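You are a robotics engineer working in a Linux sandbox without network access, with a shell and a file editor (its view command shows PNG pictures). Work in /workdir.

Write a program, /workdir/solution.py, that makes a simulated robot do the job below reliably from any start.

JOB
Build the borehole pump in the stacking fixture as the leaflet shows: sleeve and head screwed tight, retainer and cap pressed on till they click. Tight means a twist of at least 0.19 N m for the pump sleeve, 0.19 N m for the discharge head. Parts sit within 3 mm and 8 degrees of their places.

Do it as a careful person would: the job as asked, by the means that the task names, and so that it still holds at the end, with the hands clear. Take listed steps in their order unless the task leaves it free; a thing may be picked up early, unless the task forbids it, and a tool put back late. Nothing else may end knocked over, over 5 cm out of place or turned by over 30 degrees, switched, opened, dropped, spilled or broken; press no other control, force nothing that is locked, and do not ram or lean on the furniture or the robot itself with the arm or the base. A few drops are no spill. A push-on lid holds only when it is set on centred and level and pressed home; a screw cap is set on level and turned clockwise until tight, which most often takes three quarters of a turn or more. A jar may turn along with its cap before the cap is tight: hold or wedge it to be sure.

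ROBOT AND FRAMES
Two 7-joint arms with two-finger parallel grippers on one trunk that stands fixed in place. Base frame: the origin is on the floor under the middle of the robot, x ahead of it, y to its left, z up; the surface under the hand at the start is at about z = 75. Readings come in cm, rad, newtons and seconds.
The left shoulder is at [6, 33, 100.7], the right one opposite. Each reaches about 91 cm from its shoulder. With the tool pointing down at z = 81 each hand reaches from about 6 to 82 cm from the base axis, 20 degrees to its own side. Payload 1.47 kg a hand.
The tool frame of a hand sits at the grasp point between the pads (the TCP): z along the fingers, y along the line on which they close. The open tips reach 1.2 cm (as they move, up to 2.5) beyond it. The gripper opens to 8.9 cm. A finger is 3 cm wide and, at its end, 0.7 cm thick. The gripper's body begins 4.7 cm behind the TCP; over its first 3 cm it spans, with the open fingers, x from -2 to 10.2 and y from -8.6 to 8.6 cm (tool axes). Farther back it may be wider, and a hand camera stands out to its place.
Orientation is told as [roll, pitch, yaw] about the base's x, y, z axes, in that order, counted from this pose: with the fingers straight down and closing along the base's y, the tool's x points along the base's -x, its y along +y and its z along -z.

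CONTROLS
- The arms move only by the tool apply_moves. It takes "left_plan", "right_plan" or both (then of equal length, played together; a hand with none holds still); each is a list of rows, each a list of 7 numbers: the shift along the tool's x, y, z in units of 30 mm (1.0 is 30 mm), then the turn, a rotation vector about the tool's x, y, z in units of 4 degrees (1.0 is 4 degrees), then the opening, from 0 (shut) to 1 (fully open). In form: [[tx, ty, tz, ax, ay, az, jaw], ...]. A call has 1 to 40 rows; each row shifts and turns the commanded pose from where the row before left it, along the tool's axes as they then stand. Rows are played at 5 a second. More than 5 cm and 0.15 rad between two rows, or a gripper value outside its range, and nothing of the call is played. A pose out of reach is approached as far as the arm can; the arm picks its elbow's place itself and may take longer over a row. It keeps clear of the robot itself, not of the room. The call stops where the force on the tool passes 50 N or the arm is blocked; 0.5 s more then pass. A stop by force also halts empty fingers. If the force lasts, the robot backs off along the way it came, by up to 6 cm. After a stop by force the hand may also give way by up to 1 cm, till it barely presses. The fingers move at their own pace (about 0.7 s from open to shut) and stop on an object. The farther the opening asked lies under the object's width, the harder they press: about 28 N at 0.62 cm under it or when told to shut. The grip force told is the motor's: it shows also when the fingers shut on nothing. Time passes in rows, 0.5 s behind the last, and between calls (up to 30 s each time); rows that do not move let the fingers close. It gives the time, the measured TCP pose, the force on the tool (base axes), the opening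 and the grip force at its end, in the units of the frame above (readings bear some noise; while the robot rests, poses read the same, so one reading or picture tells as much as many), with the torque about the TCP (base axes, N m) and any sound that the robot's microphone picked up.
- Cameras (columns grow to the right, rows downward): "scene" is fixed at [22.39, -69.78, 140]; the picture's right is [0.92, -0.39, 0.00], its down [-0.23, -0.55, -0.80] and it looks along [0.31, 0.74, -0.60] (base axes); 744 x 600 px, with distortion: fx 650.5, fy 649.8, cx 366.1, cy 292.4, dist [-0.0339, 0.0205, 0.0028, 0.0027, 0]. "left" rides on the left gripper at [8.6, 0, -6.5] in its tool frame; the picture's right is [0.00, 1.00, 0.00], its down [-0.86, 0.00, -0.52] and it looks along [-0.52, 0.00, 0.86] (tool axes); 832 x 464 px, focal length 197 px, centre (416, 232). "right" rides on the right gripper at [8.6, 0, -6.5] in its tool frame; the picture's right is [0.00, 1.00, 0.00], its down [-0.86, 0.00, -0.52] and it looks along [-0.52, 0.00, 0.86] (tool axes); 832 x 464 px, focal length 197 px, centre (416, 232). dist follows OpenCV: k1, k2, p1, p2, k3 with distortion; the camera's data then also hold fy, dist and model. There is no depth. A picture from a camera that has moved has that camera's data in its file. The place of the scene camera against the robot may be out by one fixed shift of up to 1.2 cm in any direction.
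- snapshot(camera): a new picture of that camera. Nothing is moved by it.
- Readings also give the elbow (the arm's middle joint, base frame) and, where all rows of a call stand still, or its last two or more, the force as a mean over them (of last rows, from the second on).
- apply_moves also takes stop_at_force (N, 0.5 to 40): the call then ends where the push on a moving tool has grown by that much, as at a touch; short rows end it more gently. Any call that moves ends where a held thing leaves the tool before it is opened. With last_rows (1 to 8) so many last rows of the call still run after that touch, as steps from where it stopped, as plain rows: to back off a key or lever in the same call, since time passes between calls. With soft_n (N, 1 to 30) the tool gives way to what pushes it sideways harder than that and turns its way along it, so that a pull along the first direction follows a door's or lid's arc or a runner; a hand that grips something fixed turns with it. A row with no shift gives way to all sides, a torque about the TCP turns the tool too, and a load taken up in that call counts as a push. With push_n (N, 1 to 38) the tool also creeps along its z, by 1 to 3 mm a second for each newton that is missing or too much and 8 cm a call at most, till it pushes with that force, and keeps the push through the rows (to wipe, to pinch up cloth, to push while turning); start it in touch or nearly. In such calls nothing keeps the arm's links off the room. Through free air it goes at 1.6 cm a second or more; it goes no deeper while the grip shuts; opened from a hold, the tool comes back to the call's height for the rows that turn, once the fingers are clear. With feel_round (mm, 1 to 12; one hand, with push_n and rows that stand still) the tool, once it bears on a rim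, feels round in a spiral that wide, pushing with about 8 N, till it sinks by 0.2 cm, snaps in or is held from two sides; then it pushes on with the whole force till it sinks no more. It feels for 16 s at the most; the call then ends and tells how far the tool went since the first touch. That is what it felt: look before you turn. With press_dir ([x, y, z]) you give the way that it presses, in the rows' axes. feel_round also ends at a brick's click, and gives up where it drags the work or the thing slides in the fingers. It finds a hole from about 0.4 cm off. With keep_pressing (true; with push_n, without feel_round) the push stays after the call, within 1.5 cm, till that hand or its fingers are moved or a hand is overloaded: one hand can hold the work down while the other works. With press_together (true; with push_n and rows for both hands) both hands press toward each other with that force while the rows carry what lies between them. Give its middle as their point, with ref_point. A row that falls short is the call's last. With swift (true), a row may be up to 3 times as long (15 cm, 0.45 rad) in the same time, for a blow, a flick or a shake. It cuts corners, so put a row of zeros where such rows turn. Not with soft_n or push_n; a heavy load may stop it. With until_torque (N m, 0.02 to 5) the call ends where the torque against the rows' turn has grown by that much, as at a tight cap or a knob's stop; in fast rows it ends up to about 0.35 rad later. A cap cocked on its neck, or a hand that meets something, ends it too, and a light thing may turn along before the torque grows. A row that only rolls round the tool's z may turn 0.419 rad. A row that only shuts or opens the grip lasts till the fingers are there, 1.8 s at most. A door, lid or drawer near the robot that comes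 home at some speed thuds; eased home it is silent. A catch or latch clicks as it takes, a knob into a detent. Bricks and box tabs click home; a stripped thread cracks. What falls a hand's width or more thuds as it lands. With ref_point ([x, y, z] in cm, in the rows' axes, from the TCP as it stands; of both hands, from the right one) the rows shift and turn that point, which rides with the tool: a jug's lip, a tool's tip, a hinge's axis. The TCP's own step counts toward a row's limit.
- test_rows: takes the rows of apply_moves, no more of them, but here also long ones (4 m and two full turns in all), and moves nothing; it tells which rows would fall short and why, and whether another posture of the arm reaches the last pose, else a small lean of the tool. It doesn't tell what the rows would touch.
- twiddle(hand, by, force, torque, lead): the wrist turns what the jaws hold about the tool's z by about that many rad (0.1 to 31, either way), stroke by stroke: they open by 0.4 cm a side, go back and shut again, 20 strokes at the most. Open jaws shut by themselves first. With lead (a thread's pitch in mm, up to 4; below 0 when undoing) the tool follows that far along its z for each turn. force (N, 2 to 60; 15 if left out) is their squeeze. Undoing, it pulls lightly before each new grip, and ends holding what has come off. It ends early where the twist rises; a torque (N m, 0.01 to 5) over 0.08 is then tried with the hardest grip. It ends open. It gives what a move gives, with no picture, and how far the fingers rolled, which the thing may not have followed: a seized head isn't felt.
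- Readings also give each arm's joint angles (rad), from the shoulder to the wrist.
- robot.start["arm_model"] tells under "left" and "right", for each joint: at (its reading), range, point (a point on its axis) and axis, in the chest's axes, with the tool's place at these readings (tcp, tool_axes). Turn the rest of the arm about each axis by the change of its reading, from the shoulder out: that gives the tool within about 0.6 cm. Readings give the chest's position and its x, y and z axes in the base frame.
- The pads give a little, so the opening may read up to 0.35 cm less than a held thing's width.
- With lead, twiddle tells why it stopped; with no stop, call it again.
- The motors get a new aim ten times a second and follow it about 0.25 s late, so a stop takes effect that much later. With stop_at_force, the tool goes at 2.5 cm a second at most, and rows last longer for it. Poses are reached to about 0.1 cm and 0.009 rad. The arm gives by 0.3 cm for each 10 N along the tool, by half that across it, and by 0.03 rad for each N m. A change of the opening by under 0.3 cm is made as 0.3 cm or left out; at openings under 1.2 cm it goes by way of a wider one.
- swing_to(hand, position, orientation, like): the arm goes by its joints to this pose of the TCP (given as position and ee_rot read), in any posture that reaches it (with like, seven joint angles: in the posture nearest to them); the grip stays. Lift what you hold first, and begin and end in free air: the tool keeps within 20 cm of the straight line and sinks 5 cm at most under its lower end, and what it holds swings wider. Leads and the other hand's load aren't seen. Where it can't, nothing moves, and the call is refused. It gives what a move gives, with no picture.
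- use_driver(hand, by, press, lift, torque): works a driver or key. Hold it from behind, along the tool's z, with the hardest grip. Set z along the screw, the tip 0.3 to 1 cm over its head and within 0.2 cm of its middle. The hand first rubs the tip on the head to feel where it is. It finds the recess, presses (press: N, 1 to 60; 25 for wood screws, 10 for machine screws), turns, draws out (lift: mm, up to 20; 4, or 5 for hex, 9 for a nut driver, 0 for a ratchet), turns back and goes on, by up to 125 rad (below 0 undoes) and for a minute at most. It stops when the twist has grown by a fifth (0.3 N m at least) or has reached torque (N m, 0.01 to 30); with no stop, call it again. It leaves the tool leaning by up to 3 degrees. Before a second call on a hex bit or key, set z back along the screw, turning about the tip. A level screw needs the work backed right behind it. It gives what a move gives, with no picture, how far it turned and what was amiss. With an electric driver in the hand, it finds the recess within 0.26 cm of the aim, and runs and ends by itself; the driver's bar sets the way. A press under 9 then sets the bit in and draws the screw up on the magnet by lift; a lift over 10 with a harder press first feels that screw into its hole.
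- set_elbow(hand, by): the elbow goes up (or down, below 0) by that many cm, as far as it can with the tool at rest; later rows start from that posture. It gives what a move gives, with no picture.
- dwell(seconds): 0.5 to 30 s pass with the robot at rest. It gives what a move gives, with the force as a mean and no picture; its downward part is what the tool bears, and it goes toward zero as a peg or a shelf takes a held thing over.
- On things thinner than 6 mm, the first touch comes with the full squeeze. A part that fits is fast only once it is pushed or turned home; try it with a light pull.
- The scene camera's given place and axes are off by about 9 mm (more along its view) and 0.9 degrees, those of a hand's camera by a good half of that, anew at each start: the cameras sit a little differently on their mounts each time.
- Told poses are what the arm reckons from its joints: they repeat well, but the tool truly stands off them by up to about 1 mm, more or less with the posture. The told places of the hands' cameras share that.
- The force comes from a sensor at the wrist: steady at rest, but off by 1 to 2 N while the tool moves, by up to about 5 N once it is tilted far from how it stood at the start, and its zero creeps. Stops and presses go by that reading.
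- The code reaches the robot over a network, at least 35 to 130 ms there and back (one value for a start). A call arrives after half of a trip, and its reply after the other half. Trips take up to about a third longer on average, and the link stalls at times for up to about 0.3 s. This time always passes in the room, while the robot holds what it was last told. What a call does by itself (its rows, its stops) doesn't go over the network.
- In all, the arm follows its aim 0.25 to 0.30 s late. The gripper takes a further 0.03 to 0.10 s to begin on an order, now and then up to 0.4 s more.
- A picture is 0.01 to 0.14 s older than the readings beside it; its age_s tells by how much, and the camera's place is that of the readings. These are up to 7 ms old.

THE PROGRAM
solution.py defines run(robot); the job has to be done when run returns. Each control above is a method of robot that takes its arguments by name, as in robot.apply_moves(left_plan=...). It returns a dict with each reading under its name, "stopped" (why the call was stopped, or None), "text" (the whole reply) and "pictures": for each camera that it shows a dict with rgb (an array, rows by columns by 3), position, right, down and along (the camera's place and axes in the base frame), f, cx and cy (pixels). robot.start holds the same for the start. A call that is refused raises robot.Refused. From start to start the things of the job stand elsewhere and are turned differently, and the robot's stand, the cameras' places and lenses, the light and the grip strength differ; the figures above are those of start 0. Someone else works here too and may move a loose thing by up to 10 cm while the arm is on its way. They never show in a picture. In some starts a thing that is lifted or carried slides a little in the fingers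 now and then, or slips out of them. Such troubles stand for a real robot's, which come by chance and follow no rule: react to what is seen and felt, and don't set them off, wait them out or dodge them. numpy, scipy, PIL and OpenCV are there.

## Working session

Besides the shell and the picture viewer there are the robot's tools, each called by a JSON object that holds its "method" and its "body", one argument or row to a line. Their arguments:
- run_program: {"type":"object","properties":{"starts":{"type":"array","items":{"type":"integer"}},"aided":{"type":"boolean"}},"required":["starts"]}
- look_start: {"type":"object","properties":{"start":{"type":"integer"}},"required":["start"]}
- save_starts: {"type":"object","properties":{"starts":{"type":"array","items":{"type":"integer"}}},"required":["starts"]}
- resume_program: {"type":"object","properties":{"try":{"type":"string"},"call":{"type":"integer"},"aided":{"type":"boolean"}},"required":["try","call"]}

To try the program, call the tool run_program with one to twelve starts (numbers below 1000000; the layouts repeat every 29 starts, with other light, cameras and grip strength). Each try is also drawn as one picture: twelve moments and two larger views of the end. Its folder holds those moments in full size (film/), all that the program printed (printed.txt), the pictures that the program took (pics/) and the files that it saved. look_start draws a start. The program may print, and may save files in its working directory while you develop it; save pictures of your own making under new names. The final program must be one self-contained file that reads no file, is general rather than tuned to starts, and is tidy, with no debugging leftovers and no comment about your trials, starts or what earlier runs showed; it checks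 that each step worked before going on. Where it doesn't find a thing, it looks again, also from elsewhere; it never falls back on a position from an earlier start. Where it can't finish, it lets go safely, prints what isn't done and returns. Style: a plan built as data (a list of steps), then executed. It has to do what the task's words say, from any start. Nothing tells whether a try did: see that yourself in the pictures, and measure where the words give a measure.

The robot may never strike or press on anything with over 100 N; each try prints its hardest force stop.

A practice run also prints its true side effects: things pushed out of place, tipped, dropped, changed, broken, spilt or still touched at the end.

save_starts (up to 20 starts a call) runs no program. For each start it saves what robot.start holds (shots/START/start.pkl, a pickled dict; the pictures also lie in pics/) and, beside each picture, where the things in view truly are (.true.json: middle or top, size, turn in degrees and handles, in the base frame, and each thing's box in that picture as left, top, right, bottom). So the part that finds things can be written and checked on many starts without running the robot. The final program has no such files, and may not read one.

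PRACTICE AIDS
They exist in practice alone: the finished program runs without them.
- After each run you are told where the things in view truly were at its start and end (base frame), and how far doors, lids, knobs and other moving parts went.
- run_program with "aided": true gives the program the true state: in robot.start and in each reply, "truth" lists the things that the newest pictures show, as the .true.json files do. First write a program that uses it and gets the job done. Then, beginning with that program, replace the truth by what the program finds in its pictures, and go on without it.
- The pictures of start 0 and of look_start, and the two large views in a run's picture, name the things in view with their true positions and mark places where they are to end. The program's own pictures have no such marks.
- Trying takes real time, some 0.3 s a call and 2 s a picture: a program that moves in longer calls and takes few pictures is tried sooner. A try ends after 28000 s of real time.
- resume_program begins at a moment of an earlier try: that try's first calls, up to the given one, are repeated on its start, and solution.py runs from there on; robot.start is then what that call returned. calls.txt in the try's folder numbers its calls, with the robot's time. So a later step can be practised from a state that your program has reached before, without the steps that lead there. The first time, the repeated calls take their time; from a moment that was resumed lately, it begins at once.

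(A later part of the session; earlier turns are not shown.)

```bash
cd /workdir && ls -la . src dev runs && cat src/a_head.py src/b_view.py
```

```text
.:
total 72
drwxr-xr-x  9 agent agent  4096 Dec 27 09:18 .
drwxr-xr-x 22 root  root   4096 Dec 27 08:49 ..
drwxr-xr-x  2 agent agent  4096 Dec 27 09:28 dev
drwxr-xr-x  2 agent agent  4096 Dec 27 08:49 pics
drwxr-xr-x  9 agent agent  4096 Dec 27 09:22 runs
drwxr-xr-x 31 agent agent  4096 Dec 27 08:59 shots
-rw-r--r--  1 agent agent 28923 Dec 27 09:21 solution.py
drwxr-xr-x  2 agent agent  4096 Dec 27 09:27 src
drwxr-xr-x  3 agent agent  4096 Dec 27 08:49 start0
drwxr-xr-x  2 agent agent  4096 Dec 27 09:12 view

dev:
total 52
drwxr-xr-x 2 agent agent 4096 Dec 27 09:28 .
drwxr-xr-x 9 agent agent 4096 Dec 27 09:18 ..
-rw-r--r-- 1 agent agent 2050 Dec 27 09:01 base.py
-rw-r--r-- 1 agent agent 1772 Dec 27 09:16 colors.py
-rw-r--r-- 1 agent agent 2703 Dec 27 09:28 dims.py
-rw-r--r-- 1 agent agent 3932 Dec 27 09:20 fix.pkl
-rw-r--r-- 1 agent agent 1170 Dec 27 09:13 grid.py
-rw-r--r-- 1 agent agent 1345 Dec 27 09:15 kin.py
-rw-r--r-- 1 agent agent  983 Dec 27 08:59 lay.py
-rw-r--r-- 1 agent agent 1780 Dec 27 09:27 load.py
-rw-r--r-- 1 agent agent  618 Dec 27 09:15 ortho.py
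-rw-r--r-- 1 agent agent 1448 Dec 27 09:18 t_survey.py
-rw-r--r-- 1 agent agent 3350 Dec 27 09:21 x_collect.py

runs:
total 36
drwxr-xr-x 9 agent agent 4096 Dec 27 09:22 .
drwxr-xr-x 9 agent agent 4096 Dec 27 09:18 ..
drwxr-xr-x 3 agent agent 4096 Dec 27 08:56 002_start1
drwxr-xr-x 4 agent agent 4096 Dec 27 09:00 004_start0
drwxr-xr-x 4 agent agent 4096 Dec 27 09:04 005_start0
drwxr-xr-x 4 agent agent 4096 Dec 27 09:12 006_start0
drwxr-xr-x 4 agent agent 4096 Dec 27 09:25 007_start0
drwxr-xr-x 4 agent agent 4096 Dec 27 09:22 007_start27
drwxr-xr-x 4 agent agent 4096 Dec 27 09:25 007_start3

src:
total 60
drwxr-xr-x 2 agent agent  4096 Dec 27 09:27 .
drwxr-xr-x 9 agent agent  4096 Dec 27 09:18 ..
-rw-r--r-- 1 agent agent  1371 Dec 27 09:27 a_head.py
-rw-r--r-- 1 agent agent  4798 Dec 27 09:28 b_view.py
-rw-r--r-- 1 agent agent 10317 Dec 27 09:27 c_survey.py
-rw-r--r-- 1 agent agent  8870 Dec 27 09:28 d_fit.py
-rw-r--r-- 1 agent agent  3131 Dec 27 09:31 d_shapes.py
-rw-r--r-- 1 agent agent  9469 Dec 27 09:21 e_motion.py
"""Builds the borehole pump in the stacking fixture, in the order of the leaflet.

Lengths are in cm and angles in rad, unless a name or comment says otherwise.
"""
from dataclasses import dataclass, field
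from functools import cached_property

import cv2
import numpy as np
from scipy import ndimage, optimize
from scipy.spatial.transform import Rotation

BENCH_Z = 75.0
UP = np.array([0.0, 0.0, 1.0])
TOOL_DOWN = np.diag([-1.0, 1.0, -1.0])
FULL_GAP = 8.9
LEAFLET_WIDTH, LEAFLET_SLANT, LEAFLET_LEAN = 42.0, 29.7, np.radians(30)
PLATE = (11.0, 13.0, 1.0)
SLEEVE_RADIUS, SLEEVE_LENGTH = 2.7, 13.4


def turn(rotvec):
    return cv2.Rodrigues(np.asarray(rotvec, float))[0]


def rotvec_of(matrix):
    return Rotation.from_matrix(matrix).as_rotvec()


def heading(angle):
    angle = np.asarray(angle, float)
    return np.stack([np.cos(angle), np.sin(angle), np.zeros_like(angle)], -1)


def wrap(angle, period=2 * np.pi):
    return (angle + period / 2) % period - period / 2


def ramp(value, zero, one):
    return np.clip((value - zero) / (one - zero), 0.0, 1.0)


def tip_reach(gap):
    """How far the fingertips reach beyond the TCP at this opening."""
    return float(np.interp(gap, [0, 2.0, 3.5, 5.3, 7.0, FULL_GAP], [2.48, 2.5, 2.42, 2.18, 1.82, 1.2]))


def box_corners(xs, ys, zs):
    return np.array([[x, y, z] for x in xs for y in ys for z in zs], float)


# ---------------------------------------------------------------- pictures

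class View:
    """One picture of a hand camera, with the tool pose it was taken from."""

    def __init__(self, picture, tool_pos, tool_rot, gap, mount):
        self.rgb = picture["rgb"].astype(np.float32)
        self.told_pos = np.array(picture["position"], float)
        self.told_axes = np.array([picture[k] for k in ("right", "down", "along")], float)
        self.f, self.centre = picture["f"], np.array([picture["cx"], picture["cy"]])
        self.tool_pos, self.tool_rot, self.gap = tool_pos, tool_rot, gap
        self.mount = mount
        self._masks = {}

    def camera(self, mount=None):
        """Place and axes of the camera, with the error of its mount (shift, rotation vector) taken out."""
        mount = self.mount if mount is None else mount
        return self.told_pos + mount[:3] @ self.told_axes, turn(mount[3:6]) @ self.told_axes

    def project(self, points, mount=None):
        pos, axes = self.camera(mount)
        local = (np.asarray(points, float) - pos) @ axes.T
        return self.centre - 0.5 + self.f * local[..., :2] / np.maximum(local[..., 2:], 0.5)

    def sample(self, image, pixels, outside=0.0):
        pixels = np.asarray(pixels, np.float32)
        if not pixels.size:
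            return np.zeros(pixels.shape[:-1] + image.shape[2:], np.float32)
        flat = pixels.reshape(-1, pixels.shape[-2], 2) if pixels.ndim > 2 else pixels[None]
        out = cv2.remap(image, flat, None, cv2.INTER_LINEAR, borderValue=outside)
        return out.reshape(pixels.shape[:-1] + image.shape[2:])

    def paint(self, mask, points, value=0, grow=0):
        """Fills the outline of a convex body in a mask."""
        hull = cv2.convexHull(np.clip(self.project(points), -4000, 4000).round().astype(np.int32))
        cv2.fillConvexPoly(mask, hull, value)
        if grow:
            cv2.polylines(mask, [hull], True, value, 2 * grow + 1)

    def free_mask(self, grow):
        """1 where the picture is not covered by the hand itself."""
        key = (grow, self.mount.tobytes())
        if key in self._masks:
            return self._masks[key]
        mask = self._masks[key] = np.ones(self.rgb.shape[:2], np.float32)
        mask[:3], mask[-3:], mask[:, :3], mask[:, -3:] = 0, 0, 0, 0
        half, tip = self.gap / 2, tip_reach(self.gap)
        bodies = [box_corners((-2.3, 2.3), (-5.2, 5.2), (-8, -4.5))]
        for side in (-1, 1):
            pad = box_corners((-1.5, 1.5), (side * half, side * (half + 0.7)), (tip - 3.9, tip))
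            back = box_corners((-1.0, 1.0), (side * (half + 1.4),), (tip - 3.9, tip - 0.9))
            link = box_corners((-1.4, 1.4), (side * half, side * (half + 1.8)), (tip - 4.8, tip - 3.8))
            root = box_corners((-1.4, 1.4), (side * 1.4, side * (half + 4.8)), (-6.5, -4.8))
            bodies += [np.vstack([pad, back]), np.vstack([link, root])]
        for body in bodies:
            self.paint(mask, self.tool_pos + body @ self.tool_rot.T, 0, grow)
        return mask

    @cached_property
    def slopes(self):
        smooth = cv2.GaussianBlur(self.rgb, (0, 0), 0.6)
        return [cv2.Scharr(smooth, cv2.CV_32F, dx, 1 - dx, scale=1 / 32) for dx in (1, 0)]

    @cached_property
    def colours(self):
        """How much each pixel belongs to each colour class, from 0 to 1."""
        red, green, blue = cv2.split(cv2.GaussianBlur(self.rgb, (0, 0), 0.6))
        on_bench = (blue > 1.8 * red + 15) & (blue > green)
        unit = np.median(blue[on_bench]) if on_bench.sum() > 2000 else 115.0
        value = np.maximum(np.maximum(red, green), blue) / unit
        cool = (blue - red) / (blue + red + 20)
        leafy = (green - red) / (green + red + 20)
        bluish = (blue - green) / (blue + green + 20)
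        neutral = ramp(cool, 0.32, 0.2) * ramp(cool, -0.26, -0.17) * ramp(leafy, 0.3, 0.2)
        classes = {
            "bench": ramp(cool, 0.2, 0.34) * ramp(bluish, -0.1, 0.0),
            "red": ramp(leafy, -0.22, -0.34),
            "green": ramp(leafy, 0.12, 0.26) * ramp(bluish, -0.04, -0.14),
            "yellow": ramp(bluish, -0.17, -0.28) * ramp(leafy, 0.16, 0.06) * ramp(leafy, -0.32, -0.22),
            "wood": ramp(cool, -0.06, -0.15) * ramp(bluish, -0.33, -0.24) * ramp(leafy, -0.3, -0.2)
            * ramp(leafy, -0.01, -0.06) * ramp(value, 1.8, 1.5),
            "black": ramp(value, 0.58, 0.42) * ramp(cool, 0.36, 0.22) * ramp(cool, -0.3, -0.18),
            "grey": ramp(cool, 0.36, 0.24) * ramp(cool, -0.16, -0.08) * ramp(value, 0.3, 0.45)
            * ramp(value, 1.45, 1.1),
            "steel": neutral * ramp(value, 0.35, 0.6),
            "white": neutral * ramp(value, 0.7, 1.1),
        }
        return {name: share.astype(np.float32) for name, share in classes.items()}
```

```bash
cd /workdir && cat src/c_survey.py src/d_fit.py
```

```text
# ---------------------------------------------------------------- finding things on the bench

@dataclass
class Leaflet:
    """The leaning leaflet: the middle of its foot, and the heading along which it leans back."""
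    foot: np.ndarray
    yaw: float

    def points(self, across, up):
        back, side = heading(self.yaw), heading(self.yaw + np.pi / 2)
        slant = back * np.sin(LEAFLET_LEAN) + UP * np.cos(LEAFLET_LEAN)
        return self.foot + np.multiply.outer(across, side) + np.multiply.outer(up, slant)

    def corners(self):
        half = LEAFLET_WIDTH / 2
        face = self.points(np.array([-half, half, -half, half]), np.array([0, 0, LEAFLET_SLANT, LEAFLET_SLANT]))
        return np.vstack([face, face[:2] + 19 * heading(self.yaw)])


def find_leaflet(views):
    """Fits the white sheet's lower and side edges. Returns the leaflet and the share of them that was found."""
    half = LEAFLET_WIDTH / 2
    across, up = np.linspace(-half + 1, half - 1, 21), np.linspace(1, 22, 10)
    layers = [(v, v.colours["white"], v.free_mask(14)) for v in views]

    def score(poses, step):
        inner, outer = [], []
        for x, y, yaw in poses:
            sheet = Leaflet(np.array([x, y, BENCH_Z + 0.2]), yaw)
            for store, d in ((inner, step), (outer, -step)):
                store.append(np.vstack([sheet.points(across, np.full(21, d)),
                                        sheet.points(np.full(10, half - d), up),
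                                        sheet.points(np.full(10, d - half), up)]))
        total, count = 0.0, 8.0
        for view, white, free in layers:
            a, b = view.project(np.array(inner)), view.project(np.array(outer))
            seen = view.sample(free, a) * view.sample(free, b)
            total = total + ((view.sample(white, a) - view.sample(white, b)) * seen).sum(1)
            count = count + seen.sum(1)
        return total / count

    def grid(centre, spans, steps):
        axes = [c + np.arange(-s, s + 1e-6, d) for c, s, d in zip(centre, spans, steps)]
        return np.stack(np.meshgrid(*axes), -1).reshape(-1, 3)

    best = np.array([68.0, 0.0, 0.0])
    for spans, steps, step in (((26, 36, 0.3), (2, 3, 0.1), 2.0), ((2.4, 3.2, 0.1), (0.6, 0.8, 0.025), 0.9),
                               ((0.6, 0.8, 0.025), (0.2, 0.2, 0.008), 0.5)):
        poses = grid(best, spans, steps)
        scores = score(poses, step)
        best = poses[scores.argmax()]
    return Leaflet(np.array([best[0], best[1], BENCH_Z + 0.2]), best[2]), scores.max()


def ring(radius, z, count=12):
    return radius * heading(np.arange(count) * 2 * np.pi / count) + z * UP


def outline_pairs(low, high):
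    """Pairs of points around a body of which at least one shows what lies beside it, from any side."""
    return np.stack([low, high], 1)


def round_pattern(inside, outside):
    """inside: (colour, radius, height) rings that show that colour; outside: (radius, height) of foot and top."""
    rings = [(colour, ring(r, z)) for colour, r, z in inside]
    return rings, outline_pairs(ring(*outside[0]), ring(*outside[1]))


def sleeve_pattern(yaw):
    along, side = heading(yaw), heading(yaw + np.pi / 2)
    grid = np.array([a * along + b * side for a in np.linspace(-6, 6, 7) for b in (-1.9, 0, 1.9)])
    edge = np.array([a * along + b * side for a in np.linspace(-5, 5, 5) for b in (-3.6, 3.6)]
                    + [a * along + b * side for a in (-7.6, 7.6) for b in (-1, 0, 1)])
    return [("steel", grid + 2.7 * UP), ("white", grid[1::3] + 4.5 * UP)], outline_pairs(edge + UP, edge + 4.4 * UP)


def fixture_pattern():
    grid = box_corners(np.linspace(-4.7, 4.7, 6), np.linspace(-5.7, 5.7, 7), [1.0])
    edge = np.vstack([box_corners((-6.4, 6.4), np.linspace(-5, 5, 5), [0]),
                      box_corners(np.linspace(-4, 4, 5), (-7.4, 7.4), [0])])
    return [("grey", grid)], outline_pairs(edge, edge + UP)


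PATTERNS = {
    "cap": round_pattern([("red", 0.6, 1.3), ("red", 1.7, 0.8)], [(2.8, 0), (2.8, 1.3)]),
    "retainer": round_pattern([("green", 1.1, 1.8), ("green", 1.45, 1.3)], [(2.2, 0.4), (2.4, 1.8)]),
    "bearing": round_pattern([("yellow", 2.2, 0.7), ("yellow", 2.2, 1.1), ("yellow", 0.7, 1.4)],
                             [(3.0, 0), (3.0, 1.3)]),
    "head": round_pattern([("yellow", 1.7, 5.0), ("yellow", 1.7, 4.0), ("yellow", 2.4, 2.8)], [(3.4, 1.5), (2.7, 5)]),
    "shaft": round_pattern([("wood", 1.4, 2.2), ("wood", 1.8, 1.0), ("wood", 2.6, 0.6)], [(4.6, 0), (4.6, 0.6)]),
    "diffuser": round_pattern([("black", 1.3, 2.3), ("black", 2.0, 2.3), ("black", 2.0, 0.8)], [(3.0, 0), (3.0, 2.4)]),
    "housing": round_pattern([("white", 1.5, 5.6), ("white", 2.0, 5.6), ("steel", 2.4, 4.4), ("steel", 2.2, 2.4)],
                             [(3.4, 1.2), (3.4, 5.2)]),
    "impeller": round_pattern([("white", 1.6, 0.9), ("white", 1.35, 0.9), ("steel", 0.7, 2.0)], [(2.6, 0), (2.6, 1)]),
    "poppet": round_pattern([("white", 0.9, 0.9), ("white", 0.3, 2.2), ("white", 0.3, 3.4)], [(1.85, 0.8), (1.2, 3.7)]),
}
SURROUND = {"cap": "red", "retainer": "green", "bearing": "yellow", "head": "yellow", "shaft": "wood",
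            "diffuser": "black"}


class Finder:
    """Matches the parts' patterns against some views, on a grid of places over the bench."""
    CELL = 0.4

    def __init__(self, views, low, high, leaflet=None):
        self.views, self.pad = views, int(9 / self.CELL)
        self.xs, self.ys = (np.arange(low[i] - 9, high[i] + 9, self.CELL) for i in (0, 1))
        self.plane = np.stack(np.meshgrid(self.xs, self.ys, [BENCH_Z], indexing="ij"), -1)[:, :, 0]
        self.free = [v.free_mask(4 if v.mount.any() else 14).copy() for v in views]
        self.taken = [np.zeros_like(f) for f in self.free]
        if leaflet is not None:
            for view, free in zip(views, self.free):
                view.paint(free, leaflet.corners(), 0, 1)
        self.layers = {}

    def explain(self, *bodies):
        """Marks convex bodies as known, so that their pixels count for no other part."""
        for view, taken in zip(self.views, self.taken):
            for body in bodies:
                view.paint(taken, body, 1, 1)
        self.layers = {}

    def layer(self, index, colour, point):
        """What the view shows at this offset from each place of the grid."""
        key = (index, colour, round(point[2], 2))
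        if key not in self.layers:
            view, free, taken = self.views[index], self.free[index], self.taken[index]
            if colour == "seen":
                image = free * (1 - 0.6 * taken)
            elif colour == "thing":
                image = free * (1 - taken) * (1 - view.colours["bench"]) * (1 - view.colours["black"])
            else:
                image = free * (1 - taken) * view.colours[colour]
            self.layers[key] = view.sample(image, view.project(self.plane + point[2] * UP))
        i, j = self.pad + int(round(point[0] / self.CELL)), self.pad + int(round(point[1] / self.CELL))
        return self.layers[key][i:i + len(self.xs) - 2 * self.pad, j:j + len(self.ys) - 2 * self.pad]

    def scores(self, pattern, surround="thing"):
        rings, pairs = pattern
        total, weights = 0.0, 0.02
        for index, view in enumerate(self.views):
            shown = np.mean([np.mean([self.layer(index, c, p) for p in points], 0) for c, points in rings], 0)
            seen = np.mean([np.mean([self.layer(index, "seen", p) for p in points[::2]], 0) for _, points in rings], 0)
            beside = np.mean([np.minimum(self.layer(index, surround, a), self.layer(index, surround, b))
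                              for a, b in pairs], 0)
            sight = self.plane[self.pad:-self.pad, self.pad:-self.pad] - view.camera()[0]
            steep = (sight[..., 2] ** 2 / (sight ** 2).sum(-1)) ** 1.5
            weight = steep * ramp(seen, 0.3, 1.0) ** 2
            total = total + weight * (shown / np.maximum(seen, 0.3) - beside)
            weights = weights + weight
        return total / weights

    def peaks(self, scores, count, apart=3.5):
        """The best places of a score map, as (position, score)."""
        scores, found = ndimage.gaussian_filter(scores, 0.6), []
        places = self.plane[self.pad:-self.pad, self.pad:-self.pad]
        for _ in range(count):
            best = np.unravel_index(scores.argmax(), scores.shape)
            found.append((places[best].copy(), float(scores[best])))
            scores[np.linalg.norm(places - places[best], axis=-1) < apart] = -1
        return found

    def find(self, kind, count=1):
        """The best matches of a kind of part, as (position of its foot, score, yaw)."""
        if kind == "sleeve":
            trials = [self.peaks(self.scores(sleeve_pattern(yaw)), 1)[0] + (yaw,)
                      for yaw in np.radians(np.arange(0, 180, 7.5))]
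            return [max(trials, key=lambda t: t[1])]
        pattern = fixture_pattern() if kind == "fixture" else PATTERNS[kind]
        surround = "grey" if kind == "fixture" else SURROUND.get(kind, "thing")
        return [peak + (0.0,) for peak in self.peaks(self.scores(pattern, surround), count)]


HULLS = {
    "cap": [[(2.15, 0), (2.15, 1.3)]], "retainer": [[(1.8, 0.3), (1.8, 1.8)]], "bearing": [[(2.4, 0), (2.4, 1.3)]],
    "head": [[(2.5, 0), (2.8, 2), (2.8, 2.8), (2, 5)]], "diffuser": [[(2.4, 0), (2.4, 2.4)]],
    "shaft": [[(3.4, 0), (3.4, 0.6), (1.9, 2.4)], [(0.65, 2), (0.65, 14.4)]],
    "housing": [[(2.5, 0), (2.8, 1.2), (2.8, 4.4), (2.4, 5.6)]],
    "impeller": [[(2, 0), (2, 1), (0.8, 2.4)]], "poppet": [[(1.35, 0.3), (1.35, 1), (0.6, 3.7)]],
}


def hulls(kind, pos, yaw=0.0):
    """Convex bodies that cover a thing on the bench."""
    if kind == "fixture":
        return [pos + box_corners((-5.5, 5.5), (-6.5, 6.5), (0, 1)), pos + np.vstack([ring(3.8, 1), ring(3.8, 2.2)])]
    if kind == "sleeve":
        ends = np.vstack([ring(SLEEVE_RADIUS, z) for z in (-SLEEVE_LENGTH / 2, SLEEVE_LENGTH / 2)])
        return [pos + SLEEVE_RADIUS * UP + ends @ (turn(yaw * UP) @ turn([0, np.pi / 2, 0])).T]
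    return [pos + np.vstack([ring(r, z) for r, z in body]) for body in HULLS[kind]]


SEARCH_ORDER = (("cap", 1), ("retainer", 1), ("head", 1), ("bearing", 1), ("shaft", 1), ("diffuser", 4),
                ("sleeve", 1), ("housing", 1), ("impeller", 4), ("poppet", 1))


# ---------------------------------------------------------------- fitting edge models

@dataclass
class Shape:
    """A body about its z axis, with z = 0 at its foot."""
    rings: list                                    # solid rings: inner radius, outer radius, bottom, top
    circles: list = field(default_factory=list)    # edges: radius, height
    walls: list = field(default_factory=list)      # outlines of cylinders: radius, bottom, top
    lines: list = field(default_factory=list)      # straight edges: two ends
    boxes: list = field(default_factory=list)      # solid boxes: low corner, high corner

    def hides(self, points, eye):
        """Whether the body lies between each point and the eye."""
        ways = eye - points
        ways /= np.linalg.norm(ways, axis=1, keepdims=True)
        probes = points[:, None] + ways[:, None] * np.r_[0.12:1:0.12, 1:7:0.3, 7:14:0.7][:, None]
        radius, z = np.hypot(probes[..., 0], probes[..., 1]), probes[..., 2]
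        hidden = np.zeros(radius.shape, bool)
        for inner, outer, bottom, top in self.rings:
            hidden |= (radius > inner + 0.04 * (inner > 0)) & (radius < outer - 0.04) & (z > bottom + 0.04) \
                & (z < top - 0.04)
        for low, high in self.boxes:
            hidden |= np.all((probes > np.add(low, 0.04)) & (probes < np.subtract(high, 0.04)), -1)
        return hidden.any(1)

    def edges(self, eye):
        """Points and tangents of the edges that can be seen from the eye."""
        points, tangents, segments = [], [], list(self.lines)
        for radius, z in self.circles:
            angles = np.linspace(0, 2 * np.pi, 2 * int(radius * 14 + 4), endpoint=False) + np.arctan2(eye[1], eye[0])
            points.append(radius * heading(angles) + z * UP)
            tangents.append(heading(angles + np.pi / 2))
        for radius, bottom, top in self.walls:
            for side in (-1, 1):
                angle = np.arctan2(eye[1], eye[0]) + side * np.arccos(min(radius / np.hypot(*eye[:2]), 1))
                segments.append((radius * heading(angle) + bottom * UP, radius * heading(angle) + top * UP))
        for a, b in segments:
            way = np.subtract(b, a)
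            count = int(np.linalg.norm(way) / 0.28) + 1
            points.append(a + np.outer((np.arange(count) + 1) / (count + 1), way))
            tangents.append(np.tile(way / np.linalg.norm(way), (count, 1)))
        points, tangents = np.vstack(points), np.vstack(tangents)
        shown = ~self.hides(points, eye)
        return points[shown], tangents[shown]


def polygon(corners):
    return list(zip(corners, np.roll(corners, 1, 0)))


def hexagon(across_flats, z):
    """Edges of a hexagon with flats facing along x."""
    return polygon(across_flats / np.sqrt(3) * heading(np.radians(np.arange(30, 390, 60))) + z * UP)


def rectangle(x, y, z):
    return polygon(np.array([[x, y, z], [-x, y, z], [-x, -y, z], [x, -y, z]]))


@dataclass
class Body:
    """A shape at a pose."""
    shape: Shape
    pos: np.ndarray
    rot: np.ndarray = field(default_factory=lambda: np.eye(3))

    def local(self, points):
        return (points - self.pos) @ self.rot

    def moved(self, change):
        return Body(self.shape, self.pos + change[:3], turn(change[3:6]) @ self.rot)


class Sighting:
    """The edges of a body in one view: where the model puts them, and where the picture has them."""

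    def __init__(self, view, body, blockers=(), reach=0):
        self.view = view
        eye = view.camera()[0]
        local, tangents = body.shape.edges(body.local(eye))
        points = body.pos + local @ body.rot.T
        pixels = view.project(points)
        along = view.project(points + 0.02 * tangents @ body.rot.T) - pixels
        lengths = np.linalg.norm(along, axis=1)
        keep = (view.sample(view.free_mask(2 if view.mount.any() else 12), pixels) > 0.99) & (lengths > 1e-3)
        for other in blockers:
            keep &= ~other.shape.hides(other.local(points), other.local(eye))
        self.share = keep.sum() / max(len(keep), 1)
        self.local, pixels, along = local[keep], pixels[keep], along[keep] / lengths[keep, None]
        self.normals = np.stack([-along[:, 1], along[:, 0]], 1)
        self.found, self.weights = pixels, np.zeros(len(pixels))
        if len(pixels) > 5:
            self.trace(pixels + self.best_shift(pixels, reach) if reach else pixels, along)

    def strength(self, pixels):
        """The colour contrast across each edge point, from 0 to 1."""
        dx, dy = (self.view.sample(slope, pixels, (0, 0, 0)) for slope in self.view.slopes)
        across = np.linalg.norm(dx * self.normals[:, :1] + dy * self.normals[:, 1:], axis=-1)
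        total = np.sqrt((dx ** 2 + dy ** 2).sum(-1)) + 1.5
        return across / (across + 6) * (across / total) ** 3

    def best_shift(self, pixels, reach):
        steps = np.arange(-reach, reach + 0.1)
        shifts = np.stack(np.meshgrid(steps, steps), -1).reshape(-1, 2)
        scores = self.strength(pixels + shifts[:, None]).mean(1)
        return shifts[(scores * (1 - 0.06 * (shifts ** 2).sum(1) / reach ** 2)).argmax()]

    def trace(self, pixels, along):
        offsets = np.arange(-2.5, 2.51, 0.25)
        line = pixels + offsets[:, None, None] * self.normals
        contrast = 0
        for side in (-0.8, 0, 0.8):
            dx, dy = (self.view.sample(slope, line + side * along, (0, 0, 0)) for slope in self.view.slopes)
            contrast = contrast + dx * self.normals[:, :1] + dy * self.normals[:, 1:]
        contrast = ndimage.gaussian_filter1d(np.linalg.norm(contrast / 3, axis=-1), 1.6, axis=0, mode="nearest")
        is_peak = (contrast[1:-1] >= contrast[:-2]) & (contrast[1:-1] > contrast[2:])
        best = (is_peak * contrast[1:-1] * np.exp(-offsets[1:-1, None] ** 2 / 4)).argmax(0)
        index = np.arange(len(pixels))
        before, peak, after = contrast[best, index], contrast[best + 1, index], contrast[best + 2, index]
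        fine = np.clip((after - before) / np.maximum(4 * peak - 2 * before - 2 * after, 1e-6), -0.5, 0.5)
        self.found = pixels + (offsets[best + 1] + 0.25 * fine)[:, None] * self.normals
        self.weights = is_peak[best, index] * ramp(peak, 1.5, 9)

    def misses(self, body, mount=None):
        pixels = self.view.project(body.pos + self.local @ body.rot.T, mount)
        return ((pixels - self.found) * self.normals).sum(1)

    def support(self, body):
        """The share of the visible edges that the picture bears out."""
        if len(self.local) <= 5:
            return 0.0
        return float(np.mean((np.abs(self.misses(body)) < 1.0) * ramp(self.weights, 0, 0.4)))


def robust(misses, weights):
    return np.sign(misses) * np.sqrt(weights * np.log1p((misses / 0.5) ** 2)) * 0.5


def fit(body, views, spreads, reach=6, blockers=(), axes=np.eye(3)):
    """Moves a body onto its edges in the views.

    spreads: how far it is expected to be off, as shifts along and turns about the given axes; 0 where it is fixed.
    Returns the moved body and the share of its edges that the pictures bear out.
    """
    spreads = np.asarray(spreads, float)
    basis = (np.kron(np.eye(2), axes) * spreads)[:, spreads > 0]
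    amounts, moved = np.zeros(basis.shape[1]), body
    for search in (reach, 0, 0):
        sightings = [Sighting(view, moved, blockers, search) for view in views]

        def residuals(x):
            trial = body.moved(basis @ x)
            if search:
                return np.concatenate([s.misses(trial) * np.sqrt(s.weights) * 0.5 for s in sightings] + [0.5 * x])
            return np.concatenate([robust(s.misses(trial), s.weights) for s in sightings] + [0.7 * x])

        amounts = optimize.least_squares(residuals, amounts, diff_step=None, max_nfev=20).x
        moved = body.moved(basis @ amounts)
    counts = [len(s.local) + 1e-6 for s in sightings]
    return moved, float(np.average([s.support(moved) for s in sightings], weights=counts))


def calibrate(mount, fixture, views):
    """Finds the error of a hand camera's mount, and the fixture's place as that arm reckons it."""
    spreads = np.array([0.5, 0.5, 0.5, 0.01, 0.01, 0.01])
    free = np.eye(6)[:, [0, 1, 5]]
    state, moved = np.r_[mount, 0, 0, 0], fixture
    for search in (16, 8, 3, 0, 0):
        sightings = [Sighting(view, moved, (), search) for view in views]

        def residuals(x):
            trial = fixture.moved(free @ x[6:])
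            misses = [s.misses(trial, x[:6]) * (0.25 if search else 1) for s in sightings]
            return np.concatenate([robust(m, s.weights) for m, s in zip(misses, sightings)] + [x[:6] / spreads])

        state = optimize.least_squares(residuals, state, x_scale=np.r_[spreads, 1, 1, 0.05], max_nfev=30).x
        mount[:], moved = state[:6], fixture.moved(free @ state[6:])
    return moved, min(s.support(moved) for s in sightings)
```

```bash
cd /workdir && cat src/d_shapes.py src/e_motion.py
```

```text
SHAPES = {
    "fixture": Shape([(2.6, 3.8, 1, 2.2)], [(3.78, 2.17), (3.8, 1.0)], [(3.8, 1, 2.2)],
                     rectangle(5.5, 6.5, 1.0) + rectangle(5.5, 6.5, 0.0) + hexagon(4.48, 2.2),
                     [((-5.5, -6.5, 0), (5.5, 6.5, 1))]),
    "housing": Shape([(0, 2.8, 1.2, 3.0), (1.0, 2.8, 3.0, 4.5), (1.0, 2.45, 4.4, 5.45), (1.1, 2.28, 5.3, 5.6)],
                     [(2.8, 1.21), (2.81, 4.5), (2.28, 5.59), (1.09, 5.59)], [(2.79, 1.2, 4.5)]),
    "impeller": Shape([(0, 2, 0.05, 0.2), (1.2, 2, 0.85, 1), (0.6, 0.8, 0, 2.36)],
                      [(2.02, 0.08), (2.02, 0.98), (1.19, 1.02), (0.8, 2.35)], [(0.81, 1, 2.3)]),
    "diffuser": Shape([(2.15, 2.39, 0.03, 2.38), (0.85, 2.39, 1.8, 2.0)],
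                      [(2.38, 0.04), (2.39, 2.36), (0.83, 2.0)], [(2.38, 0, 2.4)]),
    "bearing": Shape([(2.05, 2.4, 0.03, 1.16), (0.43, 0.9, 0, 1.6)],
                     [(2.41, 0.05), (2.41, 1.14), (2.04, 1.22), (0.91, 1.6), (0.42, 1.61)], [(2.41, 0, 1.2)]),
    "poppet": Shape([(0, 1.1, 0.03, 0.55), (0, 1.38, 0.55, 0.95), (0, 0.6, 0.1, 3.57)],
                    [(1.39, 0.95), (1.39, 0.55), (1.11, 0.05), (0.5, 3.66)], [(0.61, 1.0, 3.5)]),
    "retainer": Shape([(0.65, 1.4, 0.03, 0.65), (0.65, 1.8, 0.62, 1.78)],
                      [(1.81, 0.63), (1.8, 1.75), (0.63, 1.81), (1.41, 0.05)], [(1.8, 0.6, 1.75)]),
    "head": Shape([(1.5, 2.4, 0.12, 1.6), (1.0, 2.78, 1.55, 2.78), (1.45, 2.0, 2.7, 4.97)],
                  [(2.77, 1.55), (2.8, 2.77), (2.0, 4.97), (1.45, 4.96), (2.42, 0.14)],
                  [(1.99, 2.8, 4.95), (2.79, 1.6, 2.75)]),
    "cap": Shape([(0, 2.15, 0.05, 1.28)], [(2.17, 0.06), (2.16, 1.27)], [(2.17, 0.05, 1.25)]),
    "sleeve": Shape([(2.5, 2.7, 0, 13.4)], [(2.7, 0), (2.7, 13.4)], [(2.7, 0, 13.4)]),
    "shaft": Shape([(0, 0.9, 0, 2.5), (0, 0.55, 0, 12.2), (0, 0.4, 0, 13.68)], [(0.9, 2.5), (0.9, 0.05), (0.38, 13.68)],
                   [(0.58, 2.7, 12.0), (0.4, 12.3, 13.6), (0.9, 0.1, 2.4)]),
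}


def bore_angle(body, views):
    """The heading of a flat of an impeller's hexagonal bore."""
    angles = np.arange(72) * np.pi / 36
    points = body.pos + (np.linspace(0.52, 0.68, 5)[:, None, None] * heading(angles) + 2.4 * UP) @ body.rot.T
    wave = sum((v.sample(v.rgb, v.project(points)).sum((0, 2)) * np.exp(6j * angles)).sum() for v in views)
    return np.angle(wave) / 6


def foot_angle(body, views):
    """The heading of a flat of the housing's hexagonal foot, and how clearly it stands out."""
    foot = Shape(body.shape.rings + [(0, 1.95, 0, 1.2)], lines=hexagon(4.0, 0.0))
    foot.lines += [(a, a + 1.2 * UP) for a, _ in foot.lines]
    angles = np.radians(np.arange(0, 60, 1.5))
    scores = np.zeros(len(angles))
    for view in views:
        for i, angle in enumerate(angles):
            trial = Body(foot, body.pos, body.rot @ turn(angle * UP))
            sighting = Sighting(view, trial)
            scores[i] += sighting.strength(view.project(trial.pos + sighting.local @ trial.rot.T)).sum()
    scores = ndimage.gaussian_filter1d(scores, 1.0, mode="wrap")
    return angles[scores.argmax()], scores.max() / max(np.median(scores), 1e-6)


# ---------------------------------------------------------------- arms and clearance

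class Trouble(Exception):
    """A step cannot be finished."""


def attitude(yaw, lean=0.0):
    """Tool axes: pointing down, leant toward the camera's side by lean, then turned about the vertical."""
    return turn(yaw * UP) @ turn([0, -lean, 0]) @ TOOL_DOWN


def yaw_of(rot):
    return float(np.arctan2(-rot[0, 1], rot[1, 1]))


class Chain:
    """The kinematics of one arm."""

    def __init__(self, start, name):
        model = start["arm_model"][name]
        axes, origin = np.array(start["chest axes"]), np.array(start["chest position"])
        self.zero, self.range = np.array(model["at"]), np.array(model["range"])
        self.points, self.axes = np.array(model["point"]) @ axes + origin, np.array(model["axis"]) @ axes
        self.axes /= np.linalg.norm(self.axes, axis=1, keepdims=True)
        self.tcp = np.array(model["tcp"]) @ axes + origin
        self.rot = Rotation.from_matrix((np.array(model["tool_axes"]) @ axes).T).as_matrix()
        self.side = 1 if name == "left" else -1

    def forward(self, joints):
        rot, shift, points, axes = np.eye(3), np.zeros(3), [], []
        for point, axis, angle in zip(self.points, self.axes, joints - self.zero):
            points.append(rot @ point + shift)
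            axes.append(rot @ axis)
            step = turn(axis * angle)
            shift, rot = shift + rot @ (point - step @ point), rot @ step
        return rot @ self.tcp + shift, rot @ self.rot, np.array(points), np.array(axes)

    def bearing(self, pos):
        return float(np.arctan2(*(pos - self.points[0])[1::-1]))

    def twist(self, pos, rot):
        """The tool's yaw against the arm's bearing, from 0 to 2 pi; the wrist cannot pass through 0."""
        return (yaw_of(rot) - self.bearing(pos)) % (2 * np.pi)

    def solve(self, pos, rot):
        """Joint angles for a pose, with the elbow up, or None where the pose is not well within reach."""
        joints = np.array([-self.side * self.bearing(pos), 0.1, 0, 1.8, 0, 1.2,
                           self.side * (self.twist(pos, rot) - np.pi)])
        for _ in range(40):
            at, at_rot, points, axes = self.forward(joints)
            error = np.r_[(pos - at) / 30, cv2.Rodrigues(rot @ at_rot.T)[0].ravel()]
            if np.abs(error).max() < 2e-3:
                margins = np.minimum(joints - self.range[:, 0], self.range[:, 1] - joints)
                return joints if margins.min() > 0.2 and joints[3] > 0.5 else None
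            jacobian = np.vstack([np.cross(axes, at - points).T / 30, axes.T]) * [1, 1, 0.5, 1, 1, 1, 1]
            step = jacobian.T @ np.linalg.solve(jacobian @ jacobian.T + 2e-3 * np.eye(6), error)
            joints = joints + step * [1, 1, 0.5, 1, 1, 1, 1] * min(1, 0.4 / np.abs(step).max())
        return None


def hand_boxes(gap):
    """The gripper, camera and wrist as boxes (low corner, high corner) in the tool's frame."""
    half, tip = gap / 2, tip_reach(gap)
    knuckle = min(half + 5.0, 8.6)
    boxes = [((-1.0, -knuckle, -8.5), (1.0, knuckle, tip - 5.7)), ((-2.4, -5.2, -7.5), (2.4, 5.2, -4.6)),
             ((-3.1, -5.2, -11), (3.1, 5.2, -7.5)), ((-3.8, -5.2, -15), (3.8, 5.2, -11)),
             ((-5.8, -2.6, -11.7), (-3, 2.6, -7.5)), ((7.2, -1.5, -8.8), (10.2, 1.5, -4.9)),
             ((3, -0.8, -12.6), (8, 0.8, -7.5)), ((-4.5, -4.5, -21), (4.5, 4.5, -15)), ((-7, -7, -31), (7, 7, -21))]
    for low, high in (((-1.5, half, tip - 3.9), (1.5, half + 0.75, tip)),
                      ((-1.0, half, tip - 3.9), (1.0, half + 1.4, tip - 0.9)),
                      ((-1.4, max(half - 1.2, 0.9), tip - 5.7), (1.4, half + 2.6, tip - 3.9))):
        boxes += [(low, high), ((low[0], -high[1], low[2]), (high[0], -low[1], high[2]))]
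    return np.array(boxes)


def box_distances(points, boxes):
    """Signed distance from each point to the nearest box."""
    beyond = np.maximum(boxes[:, None, 0] - points, points - boxes[:, None, 1])
    return (np.linalg.norm(np.maximum(beyond, 0), axis=-1) + np.minimum(beyond.max(-1), 0)).min(0)


def clearance(pos, rot, boxes, obstacles):
    """The least distance between boxes that ride with the tool and the obstacle points."""
    local = (obstacles - pos) @ rot
    near = local[np.all((local > boxes[:, 0].min(0) - 4) & (local < boxes[:, 1].max(0) + 4), axis=1)]
    return min(4.0, float(box_distances(near, boxes).min())) if len(near) else 4.0


def lowest(pos, rot, boxes):
    return float(pos[2] + np.minimum(boxes[:, 0] * rot[2], boxes[:, 1] * rot[2]).sum(1).min())


def column(pos, profile):
    """Obstacle points on a round body, given as (radius, height) from the foot up."""
    points = []
    for (r0, z0), (r1, z1) in zip(profile, profile[1:] + [(0, profile[-1][1])]):
        for share in np.linspace(0, 1, int(np.hypot(r1 - r0, z1 - z0) / 0.9) + 2)[1:]:
            radius = r0 + share * (r1 - r0)
            points.append(ring(radius, z0 + share * (z1 - z0), int(radius * 7) + 4))
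    return pos + np.vstack(points)


class Hand:
    """One arm with its gripper and camera. pos and rot are the commanded pose, at and at_rot the measured one."""

    def __init__(self, robot, name):
        self.robot, self.name, self.chain = robot, name, Chain(robot.start, name)
        self.mount = np.zeros(6)
        self.note(robot.start)
        self.pos, self.rot, self.opening = self.at, self.at_rot, FULL_GAP

    def note(self, reply):
        self.reply = reply
        self.at = np.array(reply[self.name + "_position"], float)
        self.at_rot = Rotation.from_euler("xyz", reply[self.name + "_ee_rot"]).as_matrix() @ TOOL_DOWN
        self.gap = reply[self.name + "_finger_gap"]
        self.force = np.array(reply.get(self.name + "_mean force") or reply[self.name + "_force"], float)
        return reply

    def view_of(self, reply):
        return View(reply["pictures"][self.name], self.at, self.at_rot, self.gap, self.mount)

    def look(self):
        return self.view_of(self.robot.snapshot(camera=self.name))

    def play(self, poses, **options):
        """Plays one row for each pose. Returns why the robot stopped, or None."""
        for first in range(0, len(poses), 40):
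            rows = []
            for pos, rot in poses[first:first + 40]:
                rows.append([*((pos - self.pos) @ self.rot / 3.0), *(np.degrees(rotvec_of(self.rot.T @ rot)) / 4),
                             self.opening / FULL_GAP])
                self.pos, self.rot = pos, rot
            reply = self.note(self.robot.apply_moves(**{self.name + "_plan": np.array(rows).tolist()}, **options))
            if reply["stopped"] or np.linalg.norm(self.at - self.pos) > 1.0:
                self.pos, self.rot = self.at, self.at_rot
                return reply["stopped"] or "fell short"
        return None

    def line(self, start, end, step=4.0, turn_step=0.14):
        """Poses along a straight way, turning the way round that the wrist allows."""
        (p0, r0), (p1, r1) = start, end
        yaw0, yaw1 = yaw_of(r0), yaw_of(r1)
        swing = self.chain.twist(p1, r1) - self.chain.twist(p0, r0) + self.chain.bearing(p1) - self.chain.bearing(p0)
        if abs(swing) > 6.0 and np.linalg.norm(p1 - p0) < 6:
            swing = wrap(swing)
        rest = turn(-yaw0 * UP) @ r0
        tilt = rotvec_of(turn(-yaw1 * UP) @ r1 @ rest.T)
        count = int(max(np.linalg.norm(p1 - p0) / step, np.hypot(swing, np.linalg.norm(tilt)) / turn_step)) + 1
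        return [(p0 + s * (p1 - p0), turn((yaw0 + s * swing) * UP) @ turn(s * tilt) @ rest)
                for s in np.linspace(0, 1, count + 1)[1:]]

    def path(self, goals, step=4.0, turn_step=0.14):
        stations = [(self.pos, self.rot)] + list(goals)
        return [pose for a, b in zip(stations, stations[1:]) for pose in self.line(a, b, step, turn_step)]

    def move(self, pos, rot=None, step=4.0, rest=0, **options):
        goal = (np.asarray(pos, float), self.rot if rot is None else rot)
        return self.play(self.path([goal], step) + [goal] * rest, **options)

    def grip(self, opening):
        self.opening = float(np.clip(opening, 0, FULL_GAP))
        return self.play([(self.pos, self.rot)] * 2)

    def route(self, pos, rot, obstacles, hub, load=None):
        """Stations of a free way to a pose: up, across and down, if need be by way of the hub."""
        boxes = hand_boxes(max(self.gap, self.opening))
        if load is not None:
            boxes = np.vstack([boxes, load])
        start, goal = (self.pos, self.rot), (pos, rot)
        best, best_margin = None, -np.inf
        for vias in ([], [(hub, rot)], [(hub, self.rot), (hub, rot)]):
            floor = max(self.pos[2], pos[2])
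            for height in np.arange(floor, max(floor, BENCH_Z + 35) + 1, 2.5):
                level = [(np.array([p[0], p[1], height]), r) for p, r in [start] + vias + [goal]]
                way = [level[0]] + [pose for a, b in zip(level, level[1:]) for pose in self.line(a, b, 2.0)]
                margin = min(min(clearance(p, r, boxes, obstacles), lowest(p, r, boxes) - BENCH_Z) for p, r in way)
                if margin > best_margin and all(self.chain.solve(*pose) is not None for pose in way[::-6]):
                    best, best_margin = level + [goal], margin
                if best_margin > 1.5:
                    return best
        if best_margin < 0.4:
            raise Trouble("no free way for the %s hand" % self.name)
        return best
```

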